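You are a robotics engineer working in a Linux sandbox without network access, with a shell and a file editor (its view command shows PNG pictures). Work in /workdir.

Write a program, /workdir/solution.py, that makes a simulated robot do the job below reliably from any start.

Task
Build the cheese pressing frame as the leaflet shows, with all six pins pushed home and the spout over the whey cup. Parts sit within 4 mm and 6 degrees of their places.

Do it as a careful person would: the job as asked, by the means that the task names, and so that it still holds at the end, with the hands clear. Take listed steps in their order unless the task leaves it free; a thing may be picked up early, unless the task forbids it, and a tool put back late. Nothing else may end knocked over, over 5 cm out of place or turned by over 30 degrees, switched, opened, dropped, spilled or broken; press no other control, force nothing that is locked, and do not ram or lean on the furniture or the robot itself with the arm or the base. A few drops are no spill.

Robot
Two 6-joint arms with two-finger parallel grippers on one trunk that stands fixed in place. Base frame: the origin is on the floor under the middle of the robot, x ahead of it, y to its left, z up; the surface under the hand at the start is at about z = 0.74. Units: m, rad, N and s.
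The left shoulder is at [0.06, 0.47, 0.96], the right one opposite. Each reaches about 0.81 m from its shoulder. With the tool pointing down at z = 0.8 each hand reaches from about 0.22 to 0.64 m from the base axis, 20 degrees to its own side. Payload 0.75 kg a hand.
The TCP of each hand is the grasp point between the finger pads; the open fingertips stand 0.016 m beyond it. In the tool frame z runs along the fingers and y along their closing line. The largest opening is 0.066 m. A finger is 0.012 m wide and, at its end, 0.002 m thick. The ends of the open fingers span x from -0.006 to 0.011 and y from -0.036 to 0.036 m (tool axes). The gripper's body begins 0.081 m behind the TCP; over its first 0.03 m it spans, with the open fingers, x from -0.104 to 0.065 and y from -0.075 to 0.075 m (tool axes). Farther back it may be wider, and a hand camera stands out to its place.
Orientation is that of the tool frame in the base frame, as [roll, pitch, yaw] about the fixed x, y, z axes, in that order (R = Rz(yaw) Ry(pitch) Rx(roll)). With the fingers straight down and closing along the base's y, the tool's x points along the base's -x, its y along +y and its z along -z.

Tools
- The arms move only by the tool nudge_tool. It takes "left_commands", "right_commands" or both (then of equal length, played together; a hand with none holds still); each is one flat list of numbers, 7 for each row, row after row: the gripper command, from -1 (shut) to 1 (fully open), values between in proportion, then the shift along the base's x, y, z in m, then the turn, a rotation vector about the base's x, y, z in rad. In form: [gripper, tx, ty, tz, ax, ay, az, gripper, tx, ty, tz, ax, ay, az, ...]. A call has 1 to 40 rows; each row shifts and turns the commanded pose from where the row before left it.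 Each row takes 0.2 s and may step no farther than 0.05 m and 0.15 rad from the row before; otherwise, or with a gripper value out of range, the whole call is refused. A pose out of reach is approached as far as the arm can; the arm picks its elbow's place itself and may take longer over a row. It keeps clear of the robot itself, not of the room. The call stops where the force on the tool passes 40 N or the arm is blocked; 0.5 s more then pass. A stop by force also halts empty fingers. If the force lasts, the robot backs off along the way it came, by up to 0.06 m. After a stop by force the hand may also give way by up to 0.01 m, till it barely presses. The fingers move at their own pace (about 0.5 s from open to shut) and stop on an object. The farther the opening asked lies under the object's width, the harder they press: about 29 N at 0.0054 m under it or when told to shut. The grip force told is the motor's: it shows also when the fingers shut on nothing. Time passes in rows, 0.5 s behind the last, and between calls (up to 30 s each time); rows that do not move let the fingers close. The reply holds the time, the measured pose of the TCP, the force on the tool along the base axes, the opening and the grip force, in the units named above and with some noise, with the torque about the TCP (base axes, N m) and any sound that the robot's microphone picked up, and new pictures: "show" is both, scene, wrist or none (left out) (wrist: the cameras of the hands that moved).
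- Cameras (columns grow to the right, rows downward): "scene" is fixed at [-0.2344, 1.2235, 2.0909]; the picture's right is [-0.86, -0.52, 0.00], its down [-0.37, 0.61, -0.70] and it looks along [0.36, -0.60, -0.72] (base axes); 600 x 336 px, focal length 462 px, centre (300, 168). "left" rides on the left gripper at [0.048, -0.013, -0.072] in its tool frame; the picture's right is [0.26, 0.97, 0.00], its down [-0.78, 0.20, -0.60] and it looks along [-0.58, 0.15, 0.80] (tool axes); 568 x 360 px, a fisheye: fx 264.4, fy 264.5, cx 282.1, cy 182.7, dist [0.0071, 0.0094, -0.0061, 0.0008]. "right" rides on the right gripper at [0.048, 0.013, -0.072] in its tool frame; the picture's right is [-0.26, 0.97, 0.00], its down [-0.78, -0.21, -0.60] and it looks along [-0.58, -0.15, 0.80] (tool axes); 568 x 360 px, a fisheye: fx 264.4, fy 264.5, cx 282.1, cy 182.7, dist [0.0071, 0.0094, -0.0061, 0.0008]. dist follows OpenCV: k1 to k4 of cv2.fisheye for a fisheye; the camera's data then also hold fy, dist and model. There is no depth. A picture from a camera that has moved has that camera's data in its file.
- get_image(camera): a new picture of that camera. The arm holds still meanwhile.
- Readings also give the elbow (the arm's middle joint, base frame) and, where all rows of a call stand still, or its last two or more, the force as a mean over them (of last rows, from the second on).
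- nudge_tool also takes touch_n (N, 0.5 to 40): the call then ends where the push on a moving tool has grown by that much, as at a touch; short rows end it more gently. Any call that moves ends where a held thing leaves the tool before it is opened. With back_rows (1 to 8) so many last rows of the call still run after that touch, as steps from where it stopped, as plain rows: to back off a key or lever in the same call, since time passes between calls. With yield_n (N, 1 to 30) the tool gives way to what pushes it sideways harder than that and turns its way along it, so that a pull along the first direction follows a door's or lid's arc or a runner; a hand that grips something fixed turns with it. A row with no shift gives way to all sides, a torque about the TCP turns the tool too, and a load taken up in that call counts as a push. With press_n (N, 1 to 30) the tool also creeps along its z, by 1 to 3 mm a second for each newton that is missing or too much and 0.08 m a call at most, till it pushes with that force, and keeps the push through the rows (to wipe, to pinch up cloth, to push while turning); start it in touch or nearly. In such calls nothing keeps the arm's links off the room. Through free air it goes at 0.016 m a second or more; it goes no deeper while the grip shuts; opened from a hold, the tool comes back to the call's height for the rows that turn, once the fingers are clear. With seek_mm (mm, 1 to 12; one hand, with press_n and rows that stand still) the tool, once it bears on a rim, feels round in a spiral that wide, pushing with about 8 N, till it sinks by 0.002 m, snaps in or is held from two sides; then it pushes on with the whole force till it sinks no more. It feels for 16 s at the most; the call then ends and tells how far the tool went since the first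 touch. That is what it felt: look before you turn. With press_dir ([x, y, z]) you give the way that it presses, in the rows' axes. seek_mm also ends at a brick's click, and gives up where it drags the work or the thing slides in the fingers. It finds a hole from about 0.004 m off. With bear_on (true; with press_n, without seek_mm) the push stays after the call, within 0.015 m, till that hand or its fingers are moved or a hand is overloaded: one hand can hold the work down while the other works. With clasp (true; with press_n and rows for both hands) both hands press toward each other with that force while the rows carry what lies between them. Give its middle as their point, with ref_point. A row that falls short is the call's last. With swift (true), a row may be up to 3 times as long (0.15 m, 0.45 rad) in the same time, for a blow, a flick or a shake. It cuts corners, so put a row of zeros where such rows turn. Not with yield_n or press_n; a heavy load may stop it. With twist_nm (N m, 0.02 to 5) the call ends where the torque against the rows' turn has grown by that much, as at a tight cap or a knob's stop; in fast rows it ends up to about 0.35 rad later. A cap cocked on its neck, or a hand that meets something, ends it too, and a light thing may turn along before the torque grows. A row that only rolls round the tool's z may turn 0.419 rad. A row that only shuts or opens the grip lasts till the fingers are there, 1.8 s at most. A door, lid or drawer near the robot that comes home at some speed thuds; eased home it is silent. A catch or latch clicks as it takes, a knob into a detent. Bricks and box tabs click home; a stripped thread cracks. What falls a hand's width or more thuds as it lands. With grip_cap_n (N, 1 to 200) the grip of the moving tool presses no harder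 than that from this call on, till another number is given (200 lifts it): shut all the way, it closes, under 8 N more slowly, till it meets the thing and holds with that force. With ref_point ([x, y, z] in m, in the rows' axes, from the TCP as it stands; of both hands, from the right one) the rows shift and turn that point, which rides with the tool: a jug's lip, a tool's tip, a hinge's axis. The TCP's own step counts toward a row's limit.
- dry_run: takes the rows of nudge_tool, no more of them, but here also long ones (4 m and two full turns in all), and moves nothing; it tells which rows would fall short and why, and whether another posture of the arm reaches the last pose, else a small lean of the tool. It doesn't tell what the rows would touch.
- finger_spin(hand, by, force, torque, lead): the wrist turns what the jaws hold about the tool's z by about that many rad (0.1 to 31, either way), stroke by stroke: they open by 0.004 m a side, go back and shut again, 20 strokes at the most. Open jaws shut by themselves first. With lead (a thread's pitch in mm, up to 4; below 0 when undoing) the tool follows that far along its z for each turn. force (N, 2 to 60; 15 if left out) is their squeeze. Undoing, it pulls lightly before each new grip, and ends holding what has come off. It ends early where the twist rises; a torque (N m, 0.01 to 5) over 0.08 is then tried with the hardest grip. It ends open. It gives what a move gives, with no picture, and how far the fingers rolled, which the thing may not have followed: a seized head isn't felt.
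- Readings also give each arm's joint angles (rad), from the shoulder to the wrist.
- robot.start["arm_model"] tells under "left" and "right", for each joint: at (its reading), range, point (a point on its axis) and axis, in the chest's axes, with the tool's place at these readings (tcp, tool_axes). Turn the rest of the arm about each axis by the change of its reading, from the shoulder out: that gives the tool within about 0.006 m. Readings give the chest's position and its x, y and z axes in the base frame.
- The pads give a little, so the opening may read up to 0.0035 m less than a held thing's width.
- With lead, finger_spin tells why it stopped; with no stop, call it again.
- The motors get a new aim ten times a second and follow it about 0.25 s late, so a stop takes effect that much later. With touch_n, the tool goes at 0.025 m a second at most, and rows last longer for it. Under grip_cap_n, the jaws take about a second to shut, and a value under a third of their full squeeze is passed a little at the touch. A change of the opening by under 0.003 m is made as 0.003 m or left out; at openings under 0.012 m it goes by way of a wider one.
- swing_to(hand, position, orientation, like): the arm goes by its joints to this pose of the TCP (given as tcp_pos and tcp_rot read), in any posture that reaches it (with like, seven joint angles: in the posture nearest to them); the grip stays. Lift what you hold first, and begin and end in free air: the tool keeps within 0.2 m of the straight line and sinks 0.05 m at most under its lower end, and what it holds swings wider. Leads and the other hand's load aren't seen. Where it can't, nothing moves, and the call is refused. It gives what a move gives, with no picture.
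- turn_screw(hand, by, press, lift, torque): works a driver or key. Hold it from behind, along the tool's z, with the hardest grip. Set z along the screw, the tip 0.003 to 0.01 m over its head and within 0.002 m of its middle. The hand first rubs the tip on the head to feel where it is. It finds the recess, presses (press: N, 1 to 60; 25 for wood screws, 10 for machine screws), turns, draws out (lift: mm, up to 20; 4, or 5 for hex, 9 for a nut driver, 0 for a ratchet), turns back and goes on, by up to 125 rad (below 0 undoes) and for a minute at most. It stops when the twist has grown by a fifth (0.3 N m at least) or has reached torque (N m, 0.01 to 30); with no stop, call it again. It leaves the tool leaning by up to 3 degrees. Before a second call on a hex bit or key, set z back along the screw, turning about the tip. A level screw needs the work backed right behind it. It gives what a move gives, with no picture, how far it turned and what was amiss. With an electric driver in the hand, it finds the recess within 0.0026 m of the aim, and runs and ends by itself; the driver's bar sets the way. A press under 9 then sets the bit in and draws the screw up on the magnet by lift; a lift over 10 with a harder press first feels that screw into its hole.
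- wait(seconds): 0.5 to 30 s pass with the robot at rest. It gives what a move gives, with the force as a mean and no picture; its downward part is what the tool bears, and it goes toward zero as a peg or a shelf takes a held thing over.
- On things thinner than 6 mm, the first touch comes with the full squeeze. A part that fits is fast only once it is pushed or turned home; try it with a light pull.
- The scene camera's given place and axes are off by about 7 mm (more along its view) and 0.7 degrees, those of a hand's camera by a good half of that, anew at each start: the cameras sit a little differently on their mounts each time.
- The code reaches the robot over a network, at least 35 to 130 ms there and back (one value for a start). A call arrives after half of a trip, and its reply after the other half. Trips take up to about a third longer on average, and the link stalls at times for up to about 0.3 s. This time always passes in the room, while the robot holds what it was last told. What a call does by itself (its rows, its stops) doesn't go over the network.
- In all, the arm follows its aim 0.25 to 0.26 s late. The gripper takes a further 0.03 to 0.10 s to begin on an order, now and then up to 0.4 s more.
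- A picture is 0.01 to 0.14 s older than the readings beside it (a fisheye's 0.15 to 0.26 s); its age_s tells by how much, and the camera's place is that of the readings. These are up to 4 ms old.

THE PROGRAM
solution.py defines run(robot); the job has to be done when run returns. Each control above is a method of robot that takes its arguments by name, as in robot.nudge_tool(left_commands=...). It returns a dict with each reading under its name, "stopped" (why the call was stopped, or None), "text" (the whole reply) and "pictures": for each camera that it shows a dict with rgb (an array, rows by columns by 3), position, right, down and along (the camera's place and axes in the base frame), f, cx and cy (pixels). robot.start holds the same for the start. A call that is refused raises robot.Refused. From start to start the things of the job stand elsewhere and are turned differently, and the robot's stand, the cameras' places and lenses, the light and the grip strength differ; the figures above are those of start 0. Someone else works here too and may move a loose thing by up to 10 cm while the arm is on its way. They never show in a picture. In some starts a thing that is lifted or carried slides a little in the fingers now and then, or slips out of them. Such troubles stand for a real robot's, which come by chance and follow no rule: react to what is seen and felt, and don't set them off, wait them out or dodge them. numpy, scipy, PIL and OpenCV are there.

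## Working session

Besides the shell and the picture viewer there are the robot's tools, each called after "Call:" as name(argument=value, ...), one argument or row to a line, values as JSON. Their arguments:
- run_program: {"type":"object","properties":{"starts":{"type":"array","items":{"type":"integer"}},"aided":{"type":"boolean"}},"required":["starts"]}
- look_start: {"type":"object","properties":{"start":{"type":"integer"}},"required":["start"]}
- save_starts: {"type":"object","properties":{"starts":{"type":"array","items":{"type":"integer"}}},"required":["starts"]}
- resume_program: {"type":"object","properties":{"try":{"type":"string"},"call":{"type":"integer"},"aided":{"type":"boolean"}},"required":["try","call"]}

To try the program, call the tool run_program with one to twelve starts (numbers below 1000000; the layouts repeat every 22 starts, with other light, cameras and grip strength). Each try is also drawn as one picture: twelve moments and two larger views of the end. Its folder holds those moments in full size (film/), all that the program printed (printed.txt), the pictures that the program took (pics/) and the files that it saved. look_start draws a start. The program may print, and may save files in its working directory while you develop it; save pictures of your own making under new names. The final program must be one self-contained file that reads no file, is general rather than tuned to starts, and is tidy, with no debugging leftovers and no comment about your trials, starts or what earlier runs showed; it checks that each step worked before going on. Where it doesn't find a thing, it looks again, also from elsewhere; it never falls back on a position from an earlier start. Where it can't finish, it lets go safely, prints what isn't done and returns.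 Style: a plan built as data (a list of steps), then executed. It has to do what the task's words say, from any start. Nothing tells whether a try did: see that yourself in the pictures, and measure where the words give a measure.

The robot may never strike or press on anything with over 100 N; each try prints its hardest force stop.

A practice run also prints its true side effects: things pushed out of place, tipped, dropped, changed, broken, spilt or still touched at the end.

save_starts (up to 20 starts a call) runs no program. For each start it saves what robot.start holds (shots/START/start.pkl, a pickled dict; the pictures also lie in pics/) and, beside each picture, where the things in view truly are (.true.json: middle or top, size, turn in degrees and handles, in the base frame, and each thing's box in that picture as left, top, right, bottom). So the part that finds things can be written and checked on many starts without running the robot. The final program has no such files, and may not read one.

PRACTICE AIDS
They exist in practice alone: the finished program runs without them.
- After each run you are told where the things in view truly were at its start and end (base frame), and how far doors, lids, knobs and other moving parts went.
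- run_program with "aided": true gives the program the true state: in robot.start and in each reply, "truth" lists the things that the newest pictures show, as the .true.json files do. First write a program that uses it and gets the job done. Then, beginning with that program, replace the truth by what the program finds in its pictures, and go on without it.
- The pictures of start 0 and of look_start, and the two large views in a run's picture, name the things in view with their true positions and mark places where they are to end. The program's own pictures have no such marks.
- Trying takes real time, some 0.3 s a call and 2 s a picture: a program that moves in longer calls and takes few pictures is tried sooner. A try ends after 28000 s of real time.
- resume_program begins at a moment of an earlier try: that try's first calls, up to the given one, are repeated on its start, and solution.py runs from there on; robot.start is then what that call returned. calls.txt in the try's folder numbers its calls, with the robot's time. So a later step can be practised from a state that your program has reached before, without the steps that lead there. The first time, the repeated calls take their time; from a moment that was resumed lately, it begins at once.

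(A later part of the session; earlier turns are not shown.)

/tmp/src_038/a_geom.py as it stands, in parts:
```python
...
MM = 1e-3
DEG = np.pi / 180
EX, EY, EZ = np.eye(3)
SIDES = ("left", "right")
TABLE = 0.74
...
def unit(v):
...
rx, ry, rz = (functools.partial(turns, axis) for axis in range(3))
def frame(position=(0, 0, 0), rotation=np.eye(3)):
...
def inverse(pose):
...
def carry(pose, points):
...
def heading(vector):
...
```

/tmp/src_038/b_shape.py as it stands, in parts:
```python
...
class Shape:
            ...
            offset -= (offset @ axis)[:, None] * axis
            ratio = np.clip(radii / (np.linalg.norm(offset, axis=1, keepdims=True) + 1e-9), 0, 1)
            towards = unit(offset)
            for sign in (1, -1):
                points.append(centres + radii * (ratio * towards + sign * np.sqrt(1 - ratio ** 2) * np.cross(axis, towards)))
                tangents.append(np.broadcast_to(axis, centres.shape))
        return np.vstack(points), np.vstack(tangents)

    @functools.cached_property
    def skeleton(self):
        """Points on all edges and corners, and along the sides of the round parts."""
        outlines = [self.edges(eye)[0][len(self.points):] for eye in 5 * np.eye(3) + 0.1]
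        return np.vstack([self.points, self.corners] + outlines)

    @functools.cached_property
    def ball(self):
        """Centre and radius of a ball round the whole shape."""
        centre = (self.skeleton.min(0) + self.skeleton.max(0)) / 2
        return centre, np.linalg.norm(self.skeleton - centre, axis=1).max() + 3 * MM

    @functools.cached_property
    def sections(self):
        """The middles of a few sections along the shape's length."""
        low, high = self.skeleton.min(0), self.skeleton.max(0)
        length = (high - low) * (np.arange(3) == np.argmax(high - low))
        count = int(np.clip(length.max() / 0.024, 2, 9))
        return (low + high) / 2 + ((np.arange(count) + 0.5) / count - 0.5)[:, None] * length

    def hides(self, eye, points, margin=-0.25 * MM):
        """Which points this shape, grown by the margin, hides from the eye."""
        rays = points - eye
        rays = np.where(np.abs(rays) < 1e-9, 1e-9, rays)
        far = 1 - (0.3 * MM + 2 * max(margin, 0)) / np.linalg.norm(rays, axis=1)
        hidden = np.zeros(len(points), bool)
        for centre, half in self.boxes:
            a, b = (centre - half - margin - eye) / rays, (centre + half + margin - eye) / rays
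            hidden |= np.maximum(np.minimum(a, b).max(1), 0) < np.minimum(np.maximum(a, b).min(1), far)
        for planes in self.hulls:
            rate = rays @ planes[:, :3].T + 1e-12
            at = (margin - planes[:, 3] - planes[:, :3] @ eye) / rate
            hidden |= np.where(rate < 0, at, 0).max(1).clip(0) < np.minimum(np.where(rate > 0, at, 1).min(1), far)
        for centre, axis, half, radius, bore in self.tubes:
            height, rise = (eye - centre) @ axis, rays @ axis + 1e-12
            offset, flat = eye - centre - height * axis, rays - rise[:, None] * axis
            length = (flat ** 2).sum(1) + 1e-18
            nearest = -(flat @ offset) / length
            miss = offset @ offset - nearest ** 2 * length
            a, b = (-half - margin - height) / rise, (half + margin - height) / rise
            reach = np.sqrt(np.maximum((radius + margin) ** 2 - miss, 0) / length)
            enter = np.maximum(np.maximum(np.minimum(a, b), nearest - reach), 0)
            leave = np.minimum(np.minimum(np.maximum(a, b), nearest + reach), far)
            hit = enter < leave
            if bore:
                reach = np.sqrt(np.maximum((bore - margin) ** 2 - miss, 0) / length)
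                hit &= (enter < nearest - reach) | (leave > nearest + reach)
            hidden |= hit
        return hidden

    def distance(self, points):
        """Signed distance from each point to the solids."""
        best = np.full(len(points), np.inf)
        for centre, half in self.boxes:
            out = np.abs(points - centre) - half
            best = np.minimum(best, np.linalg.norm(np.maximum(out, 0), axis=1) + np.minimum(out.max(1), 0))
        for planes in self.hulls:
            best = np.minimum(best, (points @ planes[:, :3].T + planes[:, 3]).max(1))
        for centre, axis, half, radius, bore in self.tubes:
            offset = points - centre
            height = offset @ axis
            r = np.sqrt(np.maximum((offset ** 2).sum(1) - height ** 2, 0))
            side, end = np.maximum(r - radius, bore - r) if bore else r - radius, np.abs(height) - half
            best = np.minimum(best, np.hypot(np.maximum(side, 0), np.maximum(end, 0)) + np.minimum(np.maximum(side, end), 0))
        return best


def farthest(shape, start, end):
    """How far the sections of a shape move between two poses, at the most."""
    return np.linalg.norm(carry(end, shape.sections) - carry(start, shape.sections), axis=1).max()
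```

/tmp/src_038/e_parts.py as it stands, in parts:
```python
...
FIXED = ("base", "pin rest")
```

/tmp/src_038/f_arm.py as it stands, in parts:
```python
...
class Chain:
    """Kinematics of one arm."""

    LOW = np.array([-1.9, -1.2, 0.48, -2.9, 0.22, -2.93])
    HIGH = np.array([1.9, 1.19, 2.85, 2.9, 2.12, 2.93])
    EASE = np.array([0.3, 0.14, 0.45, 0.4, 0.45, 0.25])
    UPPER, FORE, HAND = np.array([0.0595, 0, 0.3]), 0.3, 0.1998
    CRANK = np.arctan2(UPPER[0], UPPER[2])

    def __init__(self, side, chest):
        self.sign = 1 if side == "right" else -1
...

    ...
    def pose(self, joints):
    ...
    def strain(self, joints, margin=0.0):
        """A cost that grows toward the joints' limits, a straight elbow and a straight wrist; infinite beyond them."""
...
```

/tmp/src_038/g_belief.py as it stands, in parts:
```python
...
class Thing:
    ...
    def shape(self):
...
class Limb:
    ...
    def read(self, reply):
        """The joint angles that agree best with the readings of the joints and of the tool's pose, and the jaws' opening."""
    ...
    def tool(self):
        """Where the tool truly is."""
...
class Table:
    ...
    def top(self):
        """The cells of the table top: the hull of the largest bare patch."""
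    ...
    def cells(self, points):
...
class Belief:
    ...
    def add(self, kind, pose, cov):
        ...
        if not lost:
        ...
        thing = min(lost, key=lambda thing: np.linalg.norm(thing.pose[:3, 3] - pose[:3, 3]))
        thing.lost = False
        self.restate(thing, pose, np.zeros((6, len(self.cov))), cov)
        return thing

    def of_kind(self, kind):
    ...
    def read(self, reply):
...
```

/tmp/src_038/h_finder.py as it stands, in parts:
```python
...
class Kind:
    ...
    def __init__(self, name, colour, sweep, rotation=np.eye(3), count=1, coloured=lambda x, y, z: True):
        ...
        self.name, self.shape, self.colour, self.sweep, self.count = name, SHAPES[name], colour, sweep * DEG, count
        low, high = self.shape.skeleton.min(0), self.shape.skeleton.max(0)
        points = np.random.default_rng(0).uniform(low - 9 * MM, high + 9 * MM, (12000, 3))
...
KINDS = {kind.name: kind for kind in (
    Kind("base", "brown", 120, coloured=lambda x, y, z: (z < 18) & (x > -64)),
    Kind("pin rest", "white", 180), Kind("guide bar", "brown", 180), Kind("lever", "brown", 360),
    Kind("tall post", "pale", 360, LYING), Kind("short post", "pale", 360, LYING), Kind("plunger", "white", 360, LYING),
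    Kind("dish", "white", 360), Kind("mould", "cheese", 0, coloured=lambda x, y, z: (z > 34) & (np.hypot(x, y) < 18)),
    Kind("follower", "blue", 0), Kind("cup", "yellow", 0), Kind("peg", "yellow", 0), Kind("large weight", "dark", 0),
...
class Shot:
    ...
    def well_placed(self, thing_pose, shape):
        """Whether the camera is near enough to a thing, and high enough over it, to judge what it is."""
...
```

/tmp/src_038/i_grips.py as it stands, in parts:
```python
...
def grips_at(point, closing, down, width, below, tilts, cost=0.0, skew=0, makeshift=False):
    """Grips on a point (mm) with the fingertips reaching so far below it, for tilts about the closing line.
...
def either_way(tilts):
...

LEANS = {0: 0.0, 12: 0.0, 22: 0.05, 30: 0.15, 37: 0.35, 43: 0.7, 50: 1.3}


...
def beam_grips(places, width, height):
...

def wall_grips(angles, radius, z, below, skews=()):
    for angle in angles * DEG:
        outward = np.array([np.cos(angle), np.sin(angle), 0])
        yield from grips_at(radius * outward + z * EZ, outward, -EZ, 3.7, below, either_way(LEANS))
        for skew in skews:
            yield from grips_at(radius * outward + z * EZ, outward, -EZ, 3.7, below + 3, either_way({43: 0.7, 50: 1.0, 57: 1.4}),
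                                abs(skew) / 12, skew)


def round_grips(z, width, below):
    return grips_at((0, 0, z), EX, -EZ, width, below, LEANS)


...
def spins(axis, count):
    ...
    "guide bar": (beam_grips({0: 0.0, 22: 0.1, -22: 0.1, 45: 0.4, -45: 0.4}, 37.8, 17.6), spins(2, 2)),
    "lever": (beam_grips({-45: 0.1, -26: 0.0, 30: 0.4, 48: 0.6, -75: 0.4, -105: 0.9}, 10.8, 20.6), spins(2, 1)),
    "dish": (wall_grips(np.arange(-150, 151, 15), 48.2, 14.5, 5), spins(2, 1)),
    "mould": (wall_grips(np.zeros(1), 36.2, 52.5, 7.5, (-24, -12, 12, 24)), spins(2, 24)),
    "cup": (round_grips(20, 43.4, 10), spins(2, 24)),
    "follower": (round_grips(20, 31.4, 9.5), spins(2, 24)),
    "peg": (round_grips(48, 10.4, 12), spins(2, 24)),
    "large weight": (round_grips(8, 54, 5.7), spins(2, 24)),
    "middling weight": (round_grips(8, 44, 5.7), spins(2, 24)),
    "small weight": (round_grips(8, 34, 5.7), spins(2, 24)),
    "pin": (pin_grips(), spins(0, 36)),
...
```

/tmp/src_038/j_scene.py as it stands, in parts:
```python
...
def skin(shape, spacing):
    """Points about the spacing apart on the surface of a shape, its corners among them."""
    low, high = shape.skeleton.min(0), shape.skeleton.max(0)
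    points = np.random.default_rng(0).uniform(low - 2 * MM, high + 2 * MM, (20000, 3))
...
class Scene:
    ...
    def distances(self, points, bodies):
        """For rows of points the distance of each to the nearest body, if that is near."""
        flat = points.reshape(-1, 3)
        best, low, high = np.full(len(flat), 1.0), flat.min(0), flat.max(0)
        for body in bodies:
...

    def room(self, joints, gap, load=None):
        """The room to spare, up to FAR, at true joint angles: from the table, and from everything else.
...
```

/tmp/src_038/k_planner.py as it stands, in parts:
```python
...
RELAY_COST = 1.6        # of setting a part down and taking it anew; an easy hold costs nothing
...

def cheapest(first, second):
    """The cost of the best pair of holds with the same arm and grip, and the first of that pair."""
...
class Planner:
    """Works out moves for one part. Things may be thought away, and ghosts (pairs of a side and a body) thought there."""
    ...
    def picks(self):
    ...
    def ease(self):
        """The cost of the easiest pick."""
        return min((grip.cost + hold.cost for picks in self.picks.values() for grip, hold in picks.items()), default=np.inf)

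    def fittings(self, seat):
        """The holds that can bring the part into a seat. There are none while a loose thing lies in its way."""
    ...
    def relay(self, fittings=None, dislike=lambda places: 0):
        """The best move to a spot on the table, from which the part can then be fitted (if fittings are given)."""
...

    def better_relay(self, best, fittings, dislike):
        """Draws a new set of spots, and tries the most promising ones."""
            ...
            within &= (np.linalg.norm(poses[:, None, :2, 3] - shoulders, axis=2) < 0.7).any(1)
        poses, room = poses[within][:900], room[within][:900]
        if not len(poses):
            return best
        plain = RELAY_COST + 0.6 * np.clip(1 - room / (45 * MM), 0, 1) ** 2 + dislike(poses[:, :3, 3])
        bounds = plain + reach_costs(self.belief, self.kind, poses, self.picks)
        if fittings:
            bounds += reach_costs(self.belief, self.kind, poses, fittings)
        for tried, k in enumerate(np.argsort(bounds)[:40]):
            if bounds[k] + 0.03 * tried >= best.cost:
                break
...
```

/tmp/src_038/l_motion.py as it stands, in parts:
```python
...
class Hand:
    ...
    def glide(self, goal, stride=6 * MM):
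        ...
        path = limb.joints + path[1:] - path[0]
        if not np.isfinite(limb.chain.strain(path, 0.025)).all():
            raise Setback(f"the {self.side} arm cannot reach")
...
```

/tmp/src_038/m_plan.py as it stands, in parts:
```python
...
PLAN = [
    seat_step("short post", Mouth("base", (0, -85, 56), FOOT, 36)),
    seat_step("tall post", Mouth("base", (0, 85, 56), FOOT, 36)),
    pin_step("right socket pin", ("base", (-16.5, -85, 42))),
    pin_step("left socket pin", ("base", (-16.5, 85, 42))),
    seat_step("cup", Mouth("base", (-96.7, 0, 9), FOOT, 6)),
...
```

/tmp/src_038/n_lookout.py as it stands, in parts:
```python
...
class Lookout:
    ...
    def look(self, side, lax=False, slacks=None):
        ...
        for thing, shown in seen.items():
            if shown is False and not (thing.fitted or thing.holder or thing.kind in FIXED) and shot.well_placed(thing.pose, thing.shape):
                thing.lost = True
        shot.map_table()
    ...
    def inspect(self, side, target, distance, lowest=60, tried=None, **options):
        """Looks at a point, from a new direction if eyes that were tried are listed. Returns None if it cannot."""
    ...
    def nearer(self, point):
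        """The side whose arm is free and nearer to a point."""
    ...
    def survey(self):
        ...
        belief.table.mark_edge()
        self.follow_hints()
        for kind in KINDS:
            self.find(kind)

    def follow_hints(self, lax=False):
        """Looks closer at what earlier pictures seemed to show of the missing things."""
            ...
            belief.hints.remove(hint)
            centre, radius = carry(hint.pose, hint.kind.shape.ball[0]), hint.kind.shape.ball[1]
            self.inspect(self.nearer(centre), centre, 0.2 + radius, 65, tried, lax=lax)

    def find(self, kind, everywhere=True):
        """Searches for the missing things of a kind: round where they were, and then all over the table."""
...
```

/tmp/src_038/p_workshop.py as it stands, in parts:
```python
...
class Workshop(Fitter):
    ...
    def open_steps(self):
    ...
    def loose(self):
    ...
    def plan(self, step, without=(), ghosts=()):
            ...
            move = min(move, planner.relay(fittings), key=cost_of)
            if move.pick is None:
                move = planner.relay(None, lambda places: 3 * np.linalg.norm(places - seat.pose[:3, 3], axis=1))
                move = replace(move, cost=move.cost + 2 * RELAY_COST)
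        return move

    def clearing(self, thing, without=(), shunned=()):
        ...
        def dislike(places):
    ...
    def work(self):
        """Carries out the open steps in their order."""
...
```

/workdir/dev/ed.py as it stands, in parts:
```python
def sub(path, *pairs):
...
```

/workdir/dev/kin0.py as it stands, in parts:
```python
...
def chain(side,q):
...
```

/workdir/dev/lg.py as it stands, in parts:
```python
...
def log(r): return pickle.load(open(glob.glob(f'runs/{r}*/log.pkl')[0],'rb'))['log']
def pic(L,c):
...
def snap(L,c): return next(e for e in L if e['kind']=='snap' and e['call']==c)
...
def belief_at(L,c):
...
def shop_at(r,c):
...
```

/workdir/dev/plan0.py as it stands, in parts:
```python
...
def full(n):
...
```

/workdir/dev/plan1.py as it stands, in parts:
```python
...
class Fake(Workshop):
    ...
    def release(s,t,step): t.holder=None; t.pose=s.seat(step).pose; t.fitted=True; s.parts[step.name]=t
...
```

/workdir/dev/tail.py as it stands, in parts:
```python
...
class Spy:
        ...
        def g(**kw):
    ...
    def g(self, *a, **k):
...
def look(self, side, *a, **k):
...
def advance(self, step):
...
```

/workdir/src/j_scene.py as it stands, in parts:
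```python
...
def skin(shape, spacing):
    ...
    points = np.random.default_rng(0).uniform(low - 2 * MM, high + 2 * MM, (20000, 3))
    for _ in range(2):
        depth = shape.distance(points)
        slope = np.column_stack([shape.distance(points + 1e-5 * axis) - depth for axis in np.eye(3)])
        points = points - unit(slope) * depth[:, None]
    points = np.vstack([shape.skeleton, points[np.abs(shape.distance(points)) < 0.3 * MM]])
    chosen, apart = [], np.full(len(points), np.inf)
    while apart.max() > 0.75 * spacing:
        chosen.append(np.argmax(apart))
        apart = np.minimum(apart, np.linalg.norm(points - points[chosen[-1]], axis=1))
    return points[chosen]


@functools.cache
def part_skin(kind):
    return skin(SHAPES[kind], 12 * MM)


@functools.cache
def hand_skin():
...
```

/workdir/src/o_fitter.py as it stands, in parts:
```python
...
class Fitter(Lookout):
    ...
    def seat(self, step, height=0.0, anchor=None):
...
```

```bash
cd /workdir && cat dev/ed.py && python - <<'E'
import sys; sys.path.insert(0,'dev')
from ed import sub
sub('src/f_arm.py','LOW = np.array([-1.9, -1.2, 0.48, -2.9, 0.22, -2.93])','LOW = np.array([-1.9, -1.2, 0.44, -2.9, 0.13, -2.93])',
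 'HIGH = np.array([1.9, 1.19, 2.85, 2.9, 2.12, 2.93])','HIGH = np.array([1.9, 1.212, 2.85, 2.9, 2.12, 2.93])',
 'EASE = np.array([0.3, 0.14, 0.45, 0.4, 0.45, 0.25])','EASE = np.array([0.3, 0.16, 0.49, 0.4, 0.54, 0.25])')
sub('src/i_grips.py','LEANS = {0: 0.0, 12: 0.0, 22: 0.05, 30: 0.15, 37: 0.35, 43: 0.7, 50: 1.3}','LEANS = {0: 0.0, 12: 0.0, 22: 0.05, 30: 0.15, 37: 0.35, 43: 0.7, 50: 1.3}\nSTRETCHES = {40: 1.2, 44: 1.3, 47: 1.4, 50: 1.5, 54: 1.7}',
'''def round_grips(z, width, below):
    return grips_at((0, 0, z), EX, -EZ, width, below, LEANS)
''','''def round_grips(z, width, below, highest):
    """Grips across a round part. To stretch for a far one, the very fingertips take it higher up."""
    yield from grips_at((0, 0, z), EX, -EZ, width, below, LEANS)
    yield from grips_at((0, 0, highest), EX, -EZ, width, min(below, 7), STRETCHES)
''','round_grips(20, 43.4, 10)','round_grips(20, 43.4, 10, 24)','round_grips(20, 31.4, 9.5)','round_grips(20, 31.4, 9.5, 23)','round_grips(48, 10.4, 12)','round_grips(48, 10.4, 12, 62)',
'round_grips(8, 54, 5.7)','round_grips(8, 54, 5.7, 10)','round_grips(8, 44, 5.7)','round_grips(8, 44, 5.7, 10)','round_grips(8, 34, 5.7)','round_grips(8, 34, 5.7, 10)')
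sub('src/n_lookout.py','''            if shown is False and not (thing.fitted or thing.holder or thing.kind in FIXED) and shot.well_placed(thing.pose, thing.shape):
''','''            sure = thing.fitted or thing.holder or thing.kind in FIXED and thing.sightings > 1
            if shown is False and not sure and shot.well_placed(thing.pose, thing.shape):
''','''        self.follow_hints()
        for kind in KINDS:
            self.find(kind)
''','''        for _ in range(2):
            self.follow_hints()
            self.confirm()
            for kind in KINDS:
                self.find(kind)

    def study(self, shape, pose, tried=None, **options):
        """Looks at a shape from above, with the nearer hand."""
        centre = carry(pose, shape.ball[0])
        return self.inspect(self.nearer(centre), centre, 0.2 + shape.ball[1], 65, tried, **options)

    def confirm(self):
        """Looks again at each thing that has shown only once, and gives it up if it does not show again."""
        for thing in self.belief.things:
            if thing.sightings < 2 and not thing.lost:
                self.study(thing.shape, thing.pose)
                thing.lost = thing.sightings < 2
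''','''            centre, radius = carry(hint.pose, hint.kind.shape.ball[0]), hint.kind.shape.ball[1]
            self.inspect(self.nearer(centre), centre, 0.2 + radius, 65, tried, lax=lax)
''','''            self.study(hint.kind.shape, hint.pose, tried, lax=lax)
''')
sub('src/g_belief.py','''        thing.lost = False
        self.restate''','''        thing.lost, thing.sightings = False, 0
        self.restate''')
E
cat dev/core.py; cat > /tmp/c2.py <<'E'
import sys; sys.path.insert(0,'/workdir/dev')
from lg import *
s=shop_at('039',204); b=s.belief
np.set_printoptions(precision=2,suppress=True,linewidth=200)
t=b.of_kind('cup')[0]; l=b.limbs['left']; p0=t.pose.copy()
print([ (x.kind,x.sightings) for x in b.things if x.sightings<3])
for kind in ('cup','large weight','small weight','follower','peg','mould'):
  out=[]
  for r in (0.70,0.71,0.72,0.73,0.735,0.74,0.75,0.76,0.77):
    t.kind=kind; d=unit((p0[:3,3]-l.chain.shoulder)*(1,1,0)); t.pose=frame(l.chain.shoulder*(1,1,0)+d*r+EZ*TABLE)
    P=Planner(b,t,without=[x for x in b.things if x is not t]); out.append(P.ease())
  print(kind,np.array(out))
E
python /tmp/c2.py
```

```text
def sub(path, *pairs):
    s=open('/workdir/'+path).read()
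    for a,b in zip(pairs[::2],pairs[1::2]):
        assert s.count(a)==1,(path,s.count(a),a[:60])
        s=s.replace(a,b)
    open('/workdir/'+path,'w').write(s)
# loads the source files into one namespace
import glob,sys,os
sys.path.insert(0,'/workdir/dev')
for _f in sorted(glob.glob('/workdir/src/*.py')):
    exec(compile(open(_f).read(),_f,'exec'),globals())
import pickle,json,time
DBG=[]
globals().setdefault("DEBUG",lambda *a:DBG.append(a))
from camu import pics,sheet
np.set_printoptions(precision=4, suppress=True, linewidth=170)
def tcp_of(r,side):
    a=r[side+'_tcp_rot']; return frame(r[side+'_tcp_pos'],rz(a[2])@ry(a[1])@rx(a[0]))
def draw(view,bodies,screens=(),scale=2,crop=None,gamma=1,flip=True):
    im=cv2.resize((255*(view.rgb/255)**gamma).astype(np.uint8),None,fx=scale,fy=scale,interpolation=cv2.INTER_CUBIC)
    for k,b in enumerate(bodies):
        _,_,px=visible(view,b,screens)
        for u,v in (px+0.5)*scale-0.5:
            cv2.circle(im,(int(u*16),int(v*16)),12,[(0,255,0),(255,0,255),(0,255,255)][k%3],-1,cv2.LINE_AA,4)
    if crop is not None:
        x,y,w,h=[int(c*scale) for c in crop]; x=int(np.clip(x,0,im.shape[1]-w)); y=int(np.clip(y,0,im.shape[0]-h)); im=im[y:y+h,x:x+w]
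    return im[::-1,::-1] if flip else im
[('pin rest', 2)]
cup [0.71 1.1  1.54 2.24 2.52 2.86  inf  inf  inf]
large weight [0.69 1.12 1.49 2.46 2.71  inf  inf  inf  inf]
small weight [0.69 1.12 1.49 2.46 2.71  inf  inf  inf  inf]
follower [0.69 1.08 1.5  2.27 2.6  2.92  inf  inf  inf]
peg [0.5  0.89 1.17 1.67 1.8  1.99 2.56 3.52  inf]
mould [0.35 0.4  0.75 0.97 1.24 1.64 2.16 3.19 4.17]
```

```bash
cd /workdir && pkill -f plan1.py; cat /tmp/plan1.txt | tail -n +8; python - <<'E'
import sys; sys.path.insert(0,'dev')
from ed import sub
sub('src/l_motion.py','strain(path, 0.025)','strain(path, 0.016)')
sub('src/n_lookout.py','''thing.kind in FIXED and thing.sightings > 1''','''thing.kind == "base" or thing.kind in FIXED and thing.sightings > 2''',
'''        """Looks again at each thing that has shown only once, and gives it up if it does not show again."""
        for thing in self.belief.things:
            if thing.sightings < 2 and not thing.lost:
                self.study(thing.shape, thing.pose)
                thing.lost = thing.sightings < 2
''','''        """Looks again at each thing that has seldom shown, and gives it up if it does not show now."""
        for thing in self.belief.things:
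            if thing.sightings < 3 and not thing.lost:
                thing.lost = not (self.study(thing.shape, thing.pose) or {}).get(thing)
''')
E
cat > /tmp/e.py <<'E'
import sys; sys.path.insert(0,'/workdir/dev')
from plan1 import *
b=full(24); s=Fake(b); s.TRIES=5
np.set_printoptions(precision=2,suppress=True,linewidth=200)
with contextlib.redirect_stdout(None):
    while s.open_steps()[0].name!='dish': s.advance(s.open_steps()[0])
pickle.dump((b,{k:b.things.index(t) for k,t in s.parts.items()}),open('/tmp/b24.pkl','wb'))
st=s.open_steps()[0]; t=b.of_kind('dish')[0]; P=Planner(b,t); F=s.fittings(P,st)
def d(g): 
    c=carry(g.tool,g.pad); return (round(np.degrees(heading(c))),round(np.degrees(np.arccos(-g.tool[2,2]))*np.sign(np.cross(c,g.tool[:3,2])[2])),int(np.sign(np.cross(c,g.tool[:3,0])[2])))
print('base',s.parts['base'].pose[:3,3],np.degrees(heading(s.parts['base'].pose[:3,0])),'dish',t.pose[:3,3],np.degrees(heading(t.pose[:3,0])))
for side in SIDES:
    print(side,'fit',[(d(g),round(g.cost+h.cost,1).item()) for g,h in sorted(F[side].items(),key=lambda x:x[0].cost+x[1].cost)[:14]])
    print(side,'pick',[(d(g),round(g.cost+h.cost,1).item()) for g,h in sorted(P.picks[side].items(),key=lambda x:x[0].cost+x[1].cost)[:14]],len(P.picks[side]))
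im=np.zeros(b.table.bare.shape+(3,),np.uint8); im[b.table.top()>0]=120
for x in b.things+b.table.fixtures:
    r,c=b.table.cells(carry(x.pose,x.shape.skeleton)); im[r,c]=(255,255,255)
im=cv2.resize(im[::-1,::-1],None,fx=3,fy=3,interpolation=0); cv2.imwrite('v/a.png',im)
E
python /tmp/e.py
```

```text
27 shL0.2 taL0.0 piR0.1 piL0.3 cuL0.4 diL>2.7 diL0.5 moR>1.8 moL0.2 foL0.2 guL0.0 piL0.7 piR>2.1 piL0.2 plL0.4 piR>5.7 leL>7.4 leR2.0 (y-114,z0.7,x0.7) piL0.5 piL>4.2 piL0.0 peR0.4 laL0.1 miR1.2 smR1.2 649
28 shL1.0 piL>3.2 taL0.0 piR0.3 piL0.1 cuL0.4 diR>3.2 diL1.3 moR1.4 foL0.1 guL0.1 piR1.1 piR>2.4 piL0.1 plL0.4 piR>2.1 leL>4.9 leR1.4 (y-108,z0.6,x-0.8) piL0.1 piL>2.6 piL0.0 peR0.1 laR0.1 miR0.9 smR0.9 184
base [0.48 0.2  0.74] -0.0013084961632426543 dish [ 0.58 -0.05  0.74] 79.56968347193059
left fit [((30, 12, 1), 0.6), ((15, 12, 1), 0.6), ((-30, -12, -1), 0.6), ((0, 0, 1), 0.8), ((150, -12, -1), 1.0), ((-150, 12, 1), 1.0), ((135, -22, -1), 1.0), ((0, 0, -1), 1.1), ((135, -30, -1), 1.1), ((120, -30, -1), 1.1), ((135, -37, -1), 1.3), ((120, -37, -1), 1.3), ((135, -37, 1), 1.4), ((0, 12, 1), 1.5)]
left pick [] 0
right fit []
right pick [((75, -22, -1), 0.1), ((75, -30, -1), 0.2), ((75, -37, -1), 0.5), ((90, -22, -1), 0.6), ((-150, 22, 1), 0.6), ((75, -22, 1), 0.6), ((90, -22, 1), 0.6), ((60, -37, 1), 0.6), ((75, -30, 1), 0.6), ((90, -30, 1), 0.6), ((90, -30, -1), 0.6), ((-150, 30, -1), 0.7), ((-135, 30, -1), 0.7), ((-150, 22, -1), 0.7)] 54
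```

View /workdir/v/a.png

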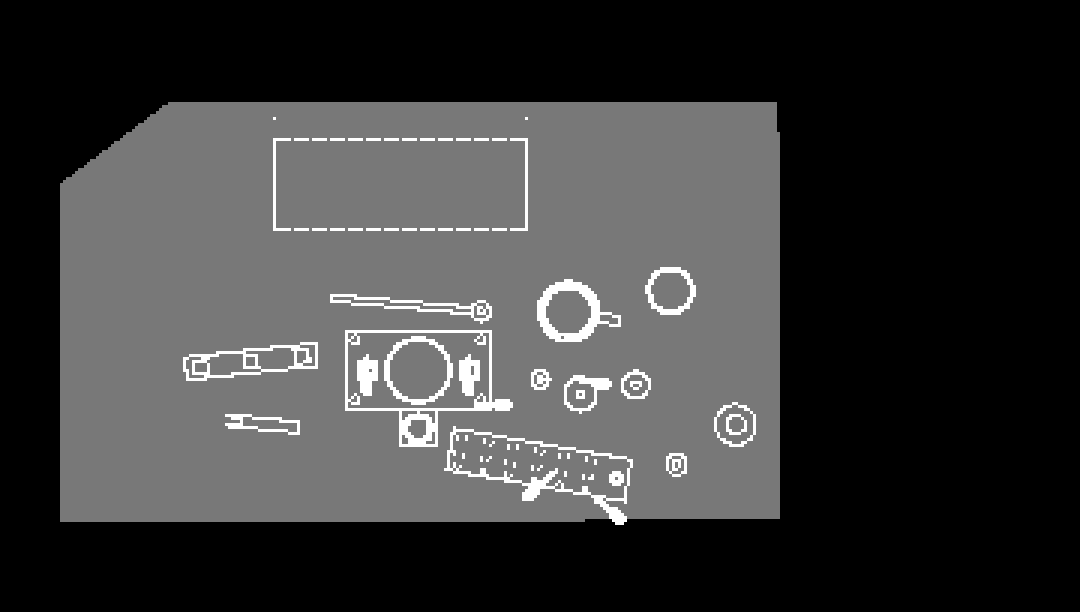

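```bash
cd /workdir && python - <<'E'
import sys; sys.path.insert(0,'dev')
from ed import sub
sub('src/p_workshop.py','''            if move.pick is None:
                move = planner.relay(None, lambda places: 3 * np.linalg.norm(places - seat.pose[:3, 3], axis=1))
                move = replace(move, cost=move.cost + 2 * RELAY_COST)
        return move
''','''            if move.pick is None:
                move = planner.pass_on(easiest(fittings).side)
        return move
''')
sub('src/k_planner.py','''def cheapest(first, second):''','''def easiest(served):
    """The best of the holds of both arms, or None."""
    return min((hold for side in served for hold in served[side].values()), key=lambda hold: hold.grip.cost + hold.cost, default=None)


def cheapest(first, second):''',
'''        return min((grip.cost + hold.cost for picks in self.picks.values() for grip, hold in picks.items()), default=np.inf)
''','''        hold = easiest(self.picks)
        return hold.grip.cost + hold.cost if hold else np.inf
''',
'''    def better_relay(self''','''    def pass_on(self, side):
        """A move that at least brings the part well into the reach of an arm, or nearer to it."""
        def beyond(places):
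            return np.maximum(np.linalg.norm((places - self.belief.limbs[side].chain.shoulder)[..., :2], axis=-1) - 0.63, 0)

        now = beyond(carry(self.belief.pose(self.thing) @ inverse(KINDS[self.kind].resting), np.zeros(3)))
        move = self.relay(None, lambda places: np.where(beyond(places) > max(now - 0.015, 0), np.inf, 25 * beyond(places)))
        return replace(move, cost=move.cost + 2 * RELAY_COST)

    def better_relay(self''',
'''        poses, room = poses[within][:900], room[within][:900]
        if not len(poses):
            return best
        plain = RELAY_COST + 0.6 * np.clip(1 - room / (45 * MM), 0, 1) ** 2 + dislike(poses[:, :3, 3])
''','''        plain = RELAY_COST + 0.6 * np.clip(1 - room / (45 * MM), 0, 1) ** 2 + dislike(poses[:, :3, 3])
        within = np.flatnonzero(within & (plain < best.cost))[:900]
        if not len(within):
            return best
        poses, plain = poses[within], plain[within]
''')
sub('src/i_grips.py','''    "dish": (wall_grips(np.arange(-150, 151, 15), 48.2, 14.5, 5), spins(2, 1)),
    "mould": (wall_grips(np.zeros(1), 36.2, 52.5, 7.5, (-24, -12, 12, 24)), spins(2, 24)),
''','''    "dish": ([*wall_grips(np.arange(-150, 151, 15), 48.2, 14.5, 5), *skewed_grips(np.arange(-150, 151, 30), 48.2, 12.5, 8, (-16, 16))],
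             spins(2, 1)),
    "mould": ([*wall_grips(np.zeros(1), 36.2, 52.5, 7.5), *skewed_grips(np.zeros(1), 36.2, 52.5, 10.5, (-24, -12, 12, 24))], spins(2, 24)),
''','''def wall_grips(angles, radius, z, below, skews=()):
    for angle in angles * DEG:
        outward = np.array([np.cos(angle), np.sin(angle), 0])
        yield from grips_at(radius * outward + z * EZ, outward, -EZ, 3.7, below, either_way(LEANS))
        for skew in skews:
            yield from grips_at(radius * outward + z * EZ, outward, -EZ, 3.7, below + 3, either_way({43: 0.7, 50: 1.0, 57: 1.4}),
                                abs(skew) / 12, skew)
''','''def wall_grips(angles, radius, z, below):
    for outward in rz(angles * DEG)[:, :, 0]:
        yield from grips_at(radius * outward + z * EZ, outward, -EZ, 3.7, below, either_way(LEANS))


def skewed_grips(angles, radius, z, below, skews):
    """Grips on the near wall of a vessel that stands too far off for any other."""
    for outward, skew in itertools.product(rz(angles * DEG)[:, :, 0], skews):
        yield from grips_at(radius * outward + z * EZ, outward, -EZ, 3.7, below, either_way({43: 0.7, 50: 1.0, 57: 1.4}), abs(skew) / 12, skew)
''')
E
(timeout 560 python dev/plan1.py 24 > /tmp/p24.txt &  timeout 560 python dev/plan1.py 22 > /tmp/p22.txt; wait); cat /tmp/p24.txt /tmp/p22.txt
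```

```text
24 shL0.9 taL0.0 piR1.0 piR>2.1 piL0.4 cuL0.4 diR>6.8 peL>5.2 diR>3.4 diL1.1 moR>1.9 moL0.1 foR>2.1 foL0.3 guL0.0 piR1.8 piL2.4 plL0.4 leL4.5 tip leL4.2 tip leL4.2 tip leL4.2 tip leL4.2 tip the lever could not be fitted 469
22 shL0.2 taL1.1 piR0.9 piL1.0 cuL0.4 diR>3.3 diL0.9 moR>1.7 moL0.0 foL0.7 guL0.0 piR1.1 piL2.1 plL0.6 piR>1.9 leL>7.1 leL4.2 tip leR1.8 (y-114,z0.7,x0.7) piL0.2 piR2.3 peR0.3 laR0.4 miL1.1 smR1.1 443
```

```bash
cd /workdir && python - <<'E'
import sys; sys.path.insert(0,'dev')
from ed import sub
sub('src/i_grips.py','''def wall_grips(angles''','''def eye_grips():
    """Grips on the lever's round eye, which leave the hand free to lean toward its shoulder."""
    for closing in rz(np.array([-40, -20, 20]) * DEG)[:, :, 0]:
        yield from grips_at((0, -150.2, 10.3), closing, -EZ, 32, 8.1, either_way({22: 0.1, 37: 0.35, 50: 0.8}), 1.4)


def wall_grips(angles''','''    "lever": (beam_grips({-45: 0.1, -26: 0.0, 30: 0.4, 48: 0.6, -75: 0.4, -105: 0.9}, 10.8, 20.6), spins(2, 1)),
''','''    "lever": ([*beam_grips({-45: 0.1, -26: 0.0, 30: 0.4, 48: 0.6, -75: 0.4, -105: 0.9}, 10.8, 20.6), *eye_grips()], spins(2, 1)),
''')
E
cat > /tmp/e.py <<'E'
import sys; sys.path.insert(0,'/workdir/dev')
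from plan1 import *
import cProfile,pstats
b=full(24); s=Fake(b); s.TRIES=5
np.set_printoptions(precision=2,suppress=True,linewidth=200)
for st in PLAN[:12]:
    t=[t for t in s.loose() if t.kind==st.kind][0]; s.release(t,st)
st=s.open_steps()[0]; t=b.of_kind('lever')[0]; P=Planner(b,t); F=s.fittings(P,st)
def d(g): 
    c=carry(g.tool,g.pad); return (round(c[1]*1e3),(g.tool[:3,2]*10).round().astype(int).tolist(),int(np.sign(g.tool[2,0])))
for side in SIDES:
    print(side,'fit',[(d(g),round(g.cost+h.cost,1).item()) for g,h in sorted(F[side].items(),key=lambda x:x[0].cost+x[1].cost)[:8]])
    print(side,'pick',[(d(g),round(g.cost+h.cost,1).item()) for g,h in sorted(P.picks[side].items(),key=lambda x:x[0].cost+x[1].cost)[:8]],len(P.picks[side]))
pr=cProfile.Profile(); pr.enable()
try: s.work()
except Hopeless as e: print(e)
pr.disable(); print(' '.join(s.out)); pstats.Stats(pr).sort_stats('cumtime').print_stats(22)
E
time python /tmp/e.py | cut -c1-330 | grep -v '^$'; env | grep -i thread
```

```text
left fit [((-45, [0, -2, -10], -1), 4.2), ((-45, [0, -2, -10], 1), 4.2), ((-26, [0, 0, -10], 0), 4.2), ((-45, [0, -4, -9], -1), 4.2), ((-45, [0, -4, -9], 1), 4.2), ((-45, [0, 0, -10], 0), 4.3), ((-45, [0, -5, -9], -1), 4.4), ((-45, [0, 0, -10], 0), 4.4)]
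left pick [((-26, [0, -5, -9], 1), 0.2), ((-26, [0, -6, -8], -1), 0.4), ((-26, [0, -6, -8], 1), 0.4), ((30, [0, -4, -9], -1), 0.4), ((30, [0, -4, -9], 1), 0.4), ((30, [0, -2, -10], 1), 0.5), ((30, [0, -5, -9], -1), 0.6), ((30, [0, -5, -9], 1), 0.6)] 42
right fit [((-150, [4, 5, -8], -1), 1.9), ((-150, [2, 6, -8], 1), 2.0), ((-150, [2, 6, -8], -1), 2.1), ((-150, [3, 7, -6], -1), 2.2), ((-150, [3, 7, -6], 1), 2.2), ((-150, [5, 6, -6], -1), 2.4)]
right pick [] 0
leL4.5 tip leR1.9 (y-153,z0.5,x-0.6) piL1.9 piR1.3 peL0.2 laL0.2 miR1.7 smR1.7
         633417 function calls (633395 primitive calls) in 65.442 seconds
   Ordered by: cumulative time
   List reduced from 269 to 22 due to restriction <22>
   ncalls  tottime  percall  cumtime  percall filename:lineno(function)
        1    0.000    0.000   65.443   65.443 /workdir/src/p_workshop.py:144(work)
        8    0.000    0.000   65.443    8.180 /workdir/src/p_workshop.py:106(advance)
        8    0.000    0.000   65.433    8.179 /workdir/dev/plan1.py:7(next_move)
        8    0.000    0.000   65.433    8.179 /workdir/src/p_workshop.py:89(next_move)
       98    0.002    0.000   64.974    0.663 /workdir/src/k_planner.py:173(serve)
      193    0.029    0.000   64.969    0.337 /workdir/src/k_planner.py:79(holds)
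      358    0.096    0.000   64.799    0.181 /workdir/src/k_planner.py:97(crowding)
      358    1.165    0.003   64.681    0.181 /workdir/src/j_scene.py:77(room)
      374    5.507    0.015   63.331    0.169 /workdir/src/j_scene.py:61(distances)
     5710   14.914    0.003   51.878    0.009 /workdir/src/b_shape.py:137(distance)
       10    0.000    0.000   50.742    5.074 /workdir/src/p_workshop.py:102(move_for)
       10    0.000    0.000   50.738    5.074 /workdir/src/p_workshop.py:63(unblocked)
       11    0.001    0.000   50.737    4.612 /workdir/src/p_workshop.py:104(<lambda>)
       11    0.000    0.000   50.736    4.612 /workdir/src/p_workshop.py:33(plan)
    80045   39.413    0.000   39.413    0.000 {method 'reduce' of 'numpy.ufunc' objects}
       18    0.000    0.000   30.246    1.680 /workdir/src/k_planner.py:177(picks)
        2    0.000    0.000   28.727   14.364 /workdir/src/k_planner.py:202(relay)
        4    0.003    0.001   28.727    7.182 /workdir/src/k_planner.py:220(better_relay)
    24459    0.023    0.000   25.009    0.001 {method 'max' of 'numpy.ndarray' objects}
       10    0.000    0.000   17.405    1.741 /workdir/src/p_workshop.py:22(fittings)
real	1m9.069s
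user	1m52.001s
sys	0m1.223s
```

```bash
cd /workdir && python - <<'E'
import sys; sys.path.insert(0,'dev')
from ed import sub
s=open('src/b_shape.py').read()
a=s.index('        best = np.full(len(points), np.inf)\n'); b=s.index('def farthest')
s=s[:a]+'''        best, points = np.full(len(points), np.inf), np.ascontiguousarray(np.transpose(points))
        for centre, half in self.boxes:
            out = np.abs(points - centre[:, None]) - half[:, None]
            best = np.minimum(best, np.linalg.norm(np.maximum(out, 0), axis=0) + np.minimum(out.max(0), 0))
        for planes in self.hulls:
            best = np.minimum(best, (planes[:, :3] @ points + planes[:, 3:]).max(0))
        for centre, axis, half, radius, bore in self.tubes:
            offset = points - centre[:, None]
            height = axis @ offset
            r = np.sqrt(np.maximum((offset ** 2).sum(0) - height ** 2, 0))
            side, end = np.maximum(r - radius, bore - r) if bore else r - radius, np.abs(height) - half
            best = np.minimum(best, np.sqrt(np.maximum(side, 0) ** 2 + np.maximum(end, 0) ** 2) + np.minimum(np.maximum(side, end), 0))
        return best


'''+s[b:]
open('src/b_shape.py','w').write(s)
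sub('src/b_shape.py','''    @functools.cached_property
    def ball(self):
        """Centre and radius of a ball round the whole shape."""
        centre = (self.skeleton.min(0) + self.skeleton.max(0)) / 2
''','''    @functools.cached_property
    def bounds(self):
        return np.array([self.skeleton.min(0), self.skeleton.max(0)])

    @functools.cached_property
    def ball(self):
        """Centre and radius of a ball round the whole shape."""
        centre = self.bounds.mean(0)
''','''        low, high = self.skeleton.min(0), self.skeleton.max(0)
        length''','''        low, high = self.bounds
        length''')
sub('src/h_finder.py','low, high = self.shape.skeleton.min(0), self.shape.skeleton.max(0)','low, high = self.shape.bounds')
sub('src/j_scene.py','low, high = shape.skeleton.min(0), shape.skeleton.max(0)','low, high = shape.bounds')
s=open('src/j_scene.py').read()
a=s.index('        flat = points.reshape(-1, 3)\n'); b=s.index('    def room(')
s=s[:a]+'''        flat = np.ascontiguousarray(points.reshape(-1, 3).T)
        best, low, high = np.full(flat.shape[1], 1.0), flat.min(1), flat.max(1)
        for body in bodies:
            middle = carry(body.pose, body.shape.ball[0])
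            half = np.abs(body.pose[:3, :3]) @ (body.shape.bounds[1] - body.shape.ball[0]) + 2.5 * self.FAR
            if (middle + half > low).all() and (middle - half < high).all():
                near = np.flatnonzero((np.abs(flat - middle[:, None]) < half[:, None]).all(0))
                own = body.pose[:3, :3].T @ (flat[:, near] - body.pose[:3, 3:])
                best[near] = np.minimum(best[near], body.shape.distance(own.T))
        return best.reshape(points.shape[:-1])

'''+s[b:]
open('src/j_scene.py','w').write(s)
E
time python /tmp/e.py | cut -c1-230 | grep -v '^$' | tail -24 | head -16
```

```text
   List reduced from 272 to 22 due to restriction <22>
   ncalls  tottime  percall  cumtime  percall filename:lineno(function)
        1    0.000    0.000   15.673   15.673 /workdir/src/p_workshop.py:144(work)
        8    0.000    0.000   15.673    1.959 /workdir/src/p_workshop.py:106(advance)
        8    0.000    0.000   15.663    1.958 /workdir/dev/plan1.py:7(next_move)
        8    0.000    0.000   15.663    1.958 /workdir/src/p_workshop.py:89(next_move)
       98    0.001    0.000   15.315    0.156 /workdir/src/k_planner.py:173(serve)
      193    0.025    0.000   15.310    0.079 /workdir/src/k_planner.py:79(holds)
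      358    0.057    0.000   15.159    0.042 /workdir/src/k_planner.py:97(crowding)
      358    1.014    0.003   15.085    0.042 /workdir/src/j_scene.py:74(room)
      374    5.350    0.014   13.903    0.037 /workdir/src/j_scene.py:61(distances)
       10    0.000    0.000   11.792    1.179 /workdir/src/p_workshop.py:102(move_for)
       10    0.000    0.000   11.789    1.179 /workdir/src/p_workshop.py:63(unblocked)
       11    0.000    0.000   11.788    1.072 /workdir/src/p_workshop.py:104(<lambda>)
       11    0.000    0.000   11.787    1.072 /workdir/src/p_workshop.py:33(plan)
     6502    5.266    0.001    7.600    0.001 /workdir/src/b_shape.py:141(distance)
real	0m17.485s
user	0m25.258s
sys	0m1.438s
```

```bash
cd /workdir && python - <<'E'
s=open('src/b_shape.py').read()
a=s.index('        rays = points - eye\n'); b=s.index('            length = (flat ** 2)')
s=s[:a]+'''        rays = np.ascontiguousarray(np.transpose(points - eye))
        rays = np.where(np.abs(rays) < 1e-9, 1e-9, rays)
        far = 1 - (0.3 * MM + 2 * max(margin, 0)) / np.linalg.norm(rays, axis=0)
        hidden = np.zeros(len(points), bool)
        for centre, half in self.boxes:
            a, b = (centre - half - margin - eye)[:, None] / rays, (centre + half + margin - eye)[:, None] / rays
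            hidden |= np.maximum(np.minimum(a, b).max(0), 0) < np.minimum(np.maximum(a, b).min(0), far)
        for planes in self.hulls:
            rate = planes[:, :3] @ rays + 1e-12
            at = (margin - planes[:, 3] - planes[:, :3] @ eye)[:, None] / rate
            hidden |= np.where(rate < 0, at, 0).max(0).clip(0) < np.minimum(np.where(rate > 0, at, 1).min(0), far)
        for centre, axis, half, radius, bore in self.tubes:
            height, rise = (eye - centre) @ axis, axis @ rays + 1e-12
            offset, flat = eye - centre - height * axis, rays - rise * axis[:, None]
'''+s[b:]
s=s.replace('length = (flat ** 2).sum(1) + 1e-18','length = (flat ** 2).sum(0) + 1e-18').replace('nearest = -(flat @ offset) / length','nearest = -(offset @ flat) / length')
open('src/b_shape.py','w').write(s)
E
cat > /tmp/f.py <<'E'
import sys; sys.path.insert(0,'/workdir/dev')
from lg import *
import cProfile,pstats
L=log('039'); cs=[e['call'] for e in L if e['kind']=='snap'][20:60:4]
pr=cProfile.Profile()
for c in cs:
    s=belief_at(L,c); sn=snap(L,c); p=pic(L,c)
    s.robot=types.SimpleNamespace(get_image=lambda camera:{'pictures':{camera:p}})
    pr.enable(); r=s.look(sn['side']); pr.disable()
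    print(c,sum(v is True for v in r.values()),sum(t[2] is True for t in sn['things']),end='; ')
pstats.Stats(pr).sort_stats('tottime').print_stats(8)
E
python /tmp/f.py | cut -c1-200 | grep -v '^$'; python dev/build.py; cat dev/build.py
```

```text
47 10 10; 71 7 7; 87 7 7; 110 3 3; 133 10 10; 157 4 4; 177 6 6;          787506 function calls (787492 primitive calls) in 2.435 seconds
   Ordered by: internal time
   List reduced from 325 to 8 due to restriction <8>
   ncalls  tottime  percall  cumtime  percall filename:lineno(function)
     2677    0.399    0.000    0.484    0.000 /workdir/src/b_shape.py:111(hides)
    37024    0.232    0.000    0.232    0.000 {method 'reduce' of 'numpy.ufunc' objects}
       40    0.185    0.005    0.593    0.015 /workdir/src/d_view.py:148(search)
       56    0.143    0.003    0.143    0.003 /workdir/src/a_geom.py:126(wrap)
      390    0.119    0.000    0.263    0.001 /workdir/src/d_view.py:79(edge_offsets)
     1170    0.108    0.000    0.108    0.000 {remap}
      474    0.079    0.000    0.737    0.002 /workdir/src/d_view.py:133(trace)
     2143    0.069    0.000    0.069    0.000 /workdir/src/d_view.py:26(pixels)
# usage: build.py final | build.py [until=NAME] [resume=RUN:CALL]
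import sys,glob,pickle,base64,os
os.chdir('/workdir')
src=''.join(open(f).read() for f in sorted(glob.glob('src/*.py')))
o=dict(a.split('=') for a in sys.argv[1:] if '=' in a)
if 'final' not in sys.argv:
    blob=start=None
    if 'resume' in o:
        r,c=o['resume'].split(':'); d=pickle.load(open(glob.glob(f'runs/{r}*/log.pkl')[0],'rb')); blob=base64.b64encode(d['ck'][int(c)]).decode()
        start={k:(v if not hasattr(v,'tolist') else v.tolist()) for k,v in d['log'][0]['start'].items() if k.startswith(('left_','right_','chest'))}
    src+=f"\nRESUME={blob!r}\nSTART={start!r}\nUNTIL={o.get('until')!r}\nKEEP_LOOKS={o.get('keep','1')=='1'}\n"+open('dev/tail.py').read()
    if 'extra' in o: src+=open(o['extra']).read()
open('solution.py','w').write(src); compile(src,'solution.py','exec')
```

```bash
cd /workdir && cp -r src /tmp/src_040 && (OMP_NUM_THREADS=1 OPENBLAS_NUM_THREADS=1 nohup python dev/plan1.py 29 30 31 32 34 35 36 37 38 39 22 23 24 25 26 27 28 40 41 > /tmp/plan1.txt 2>&1 &)
```

```text
(no output)
```

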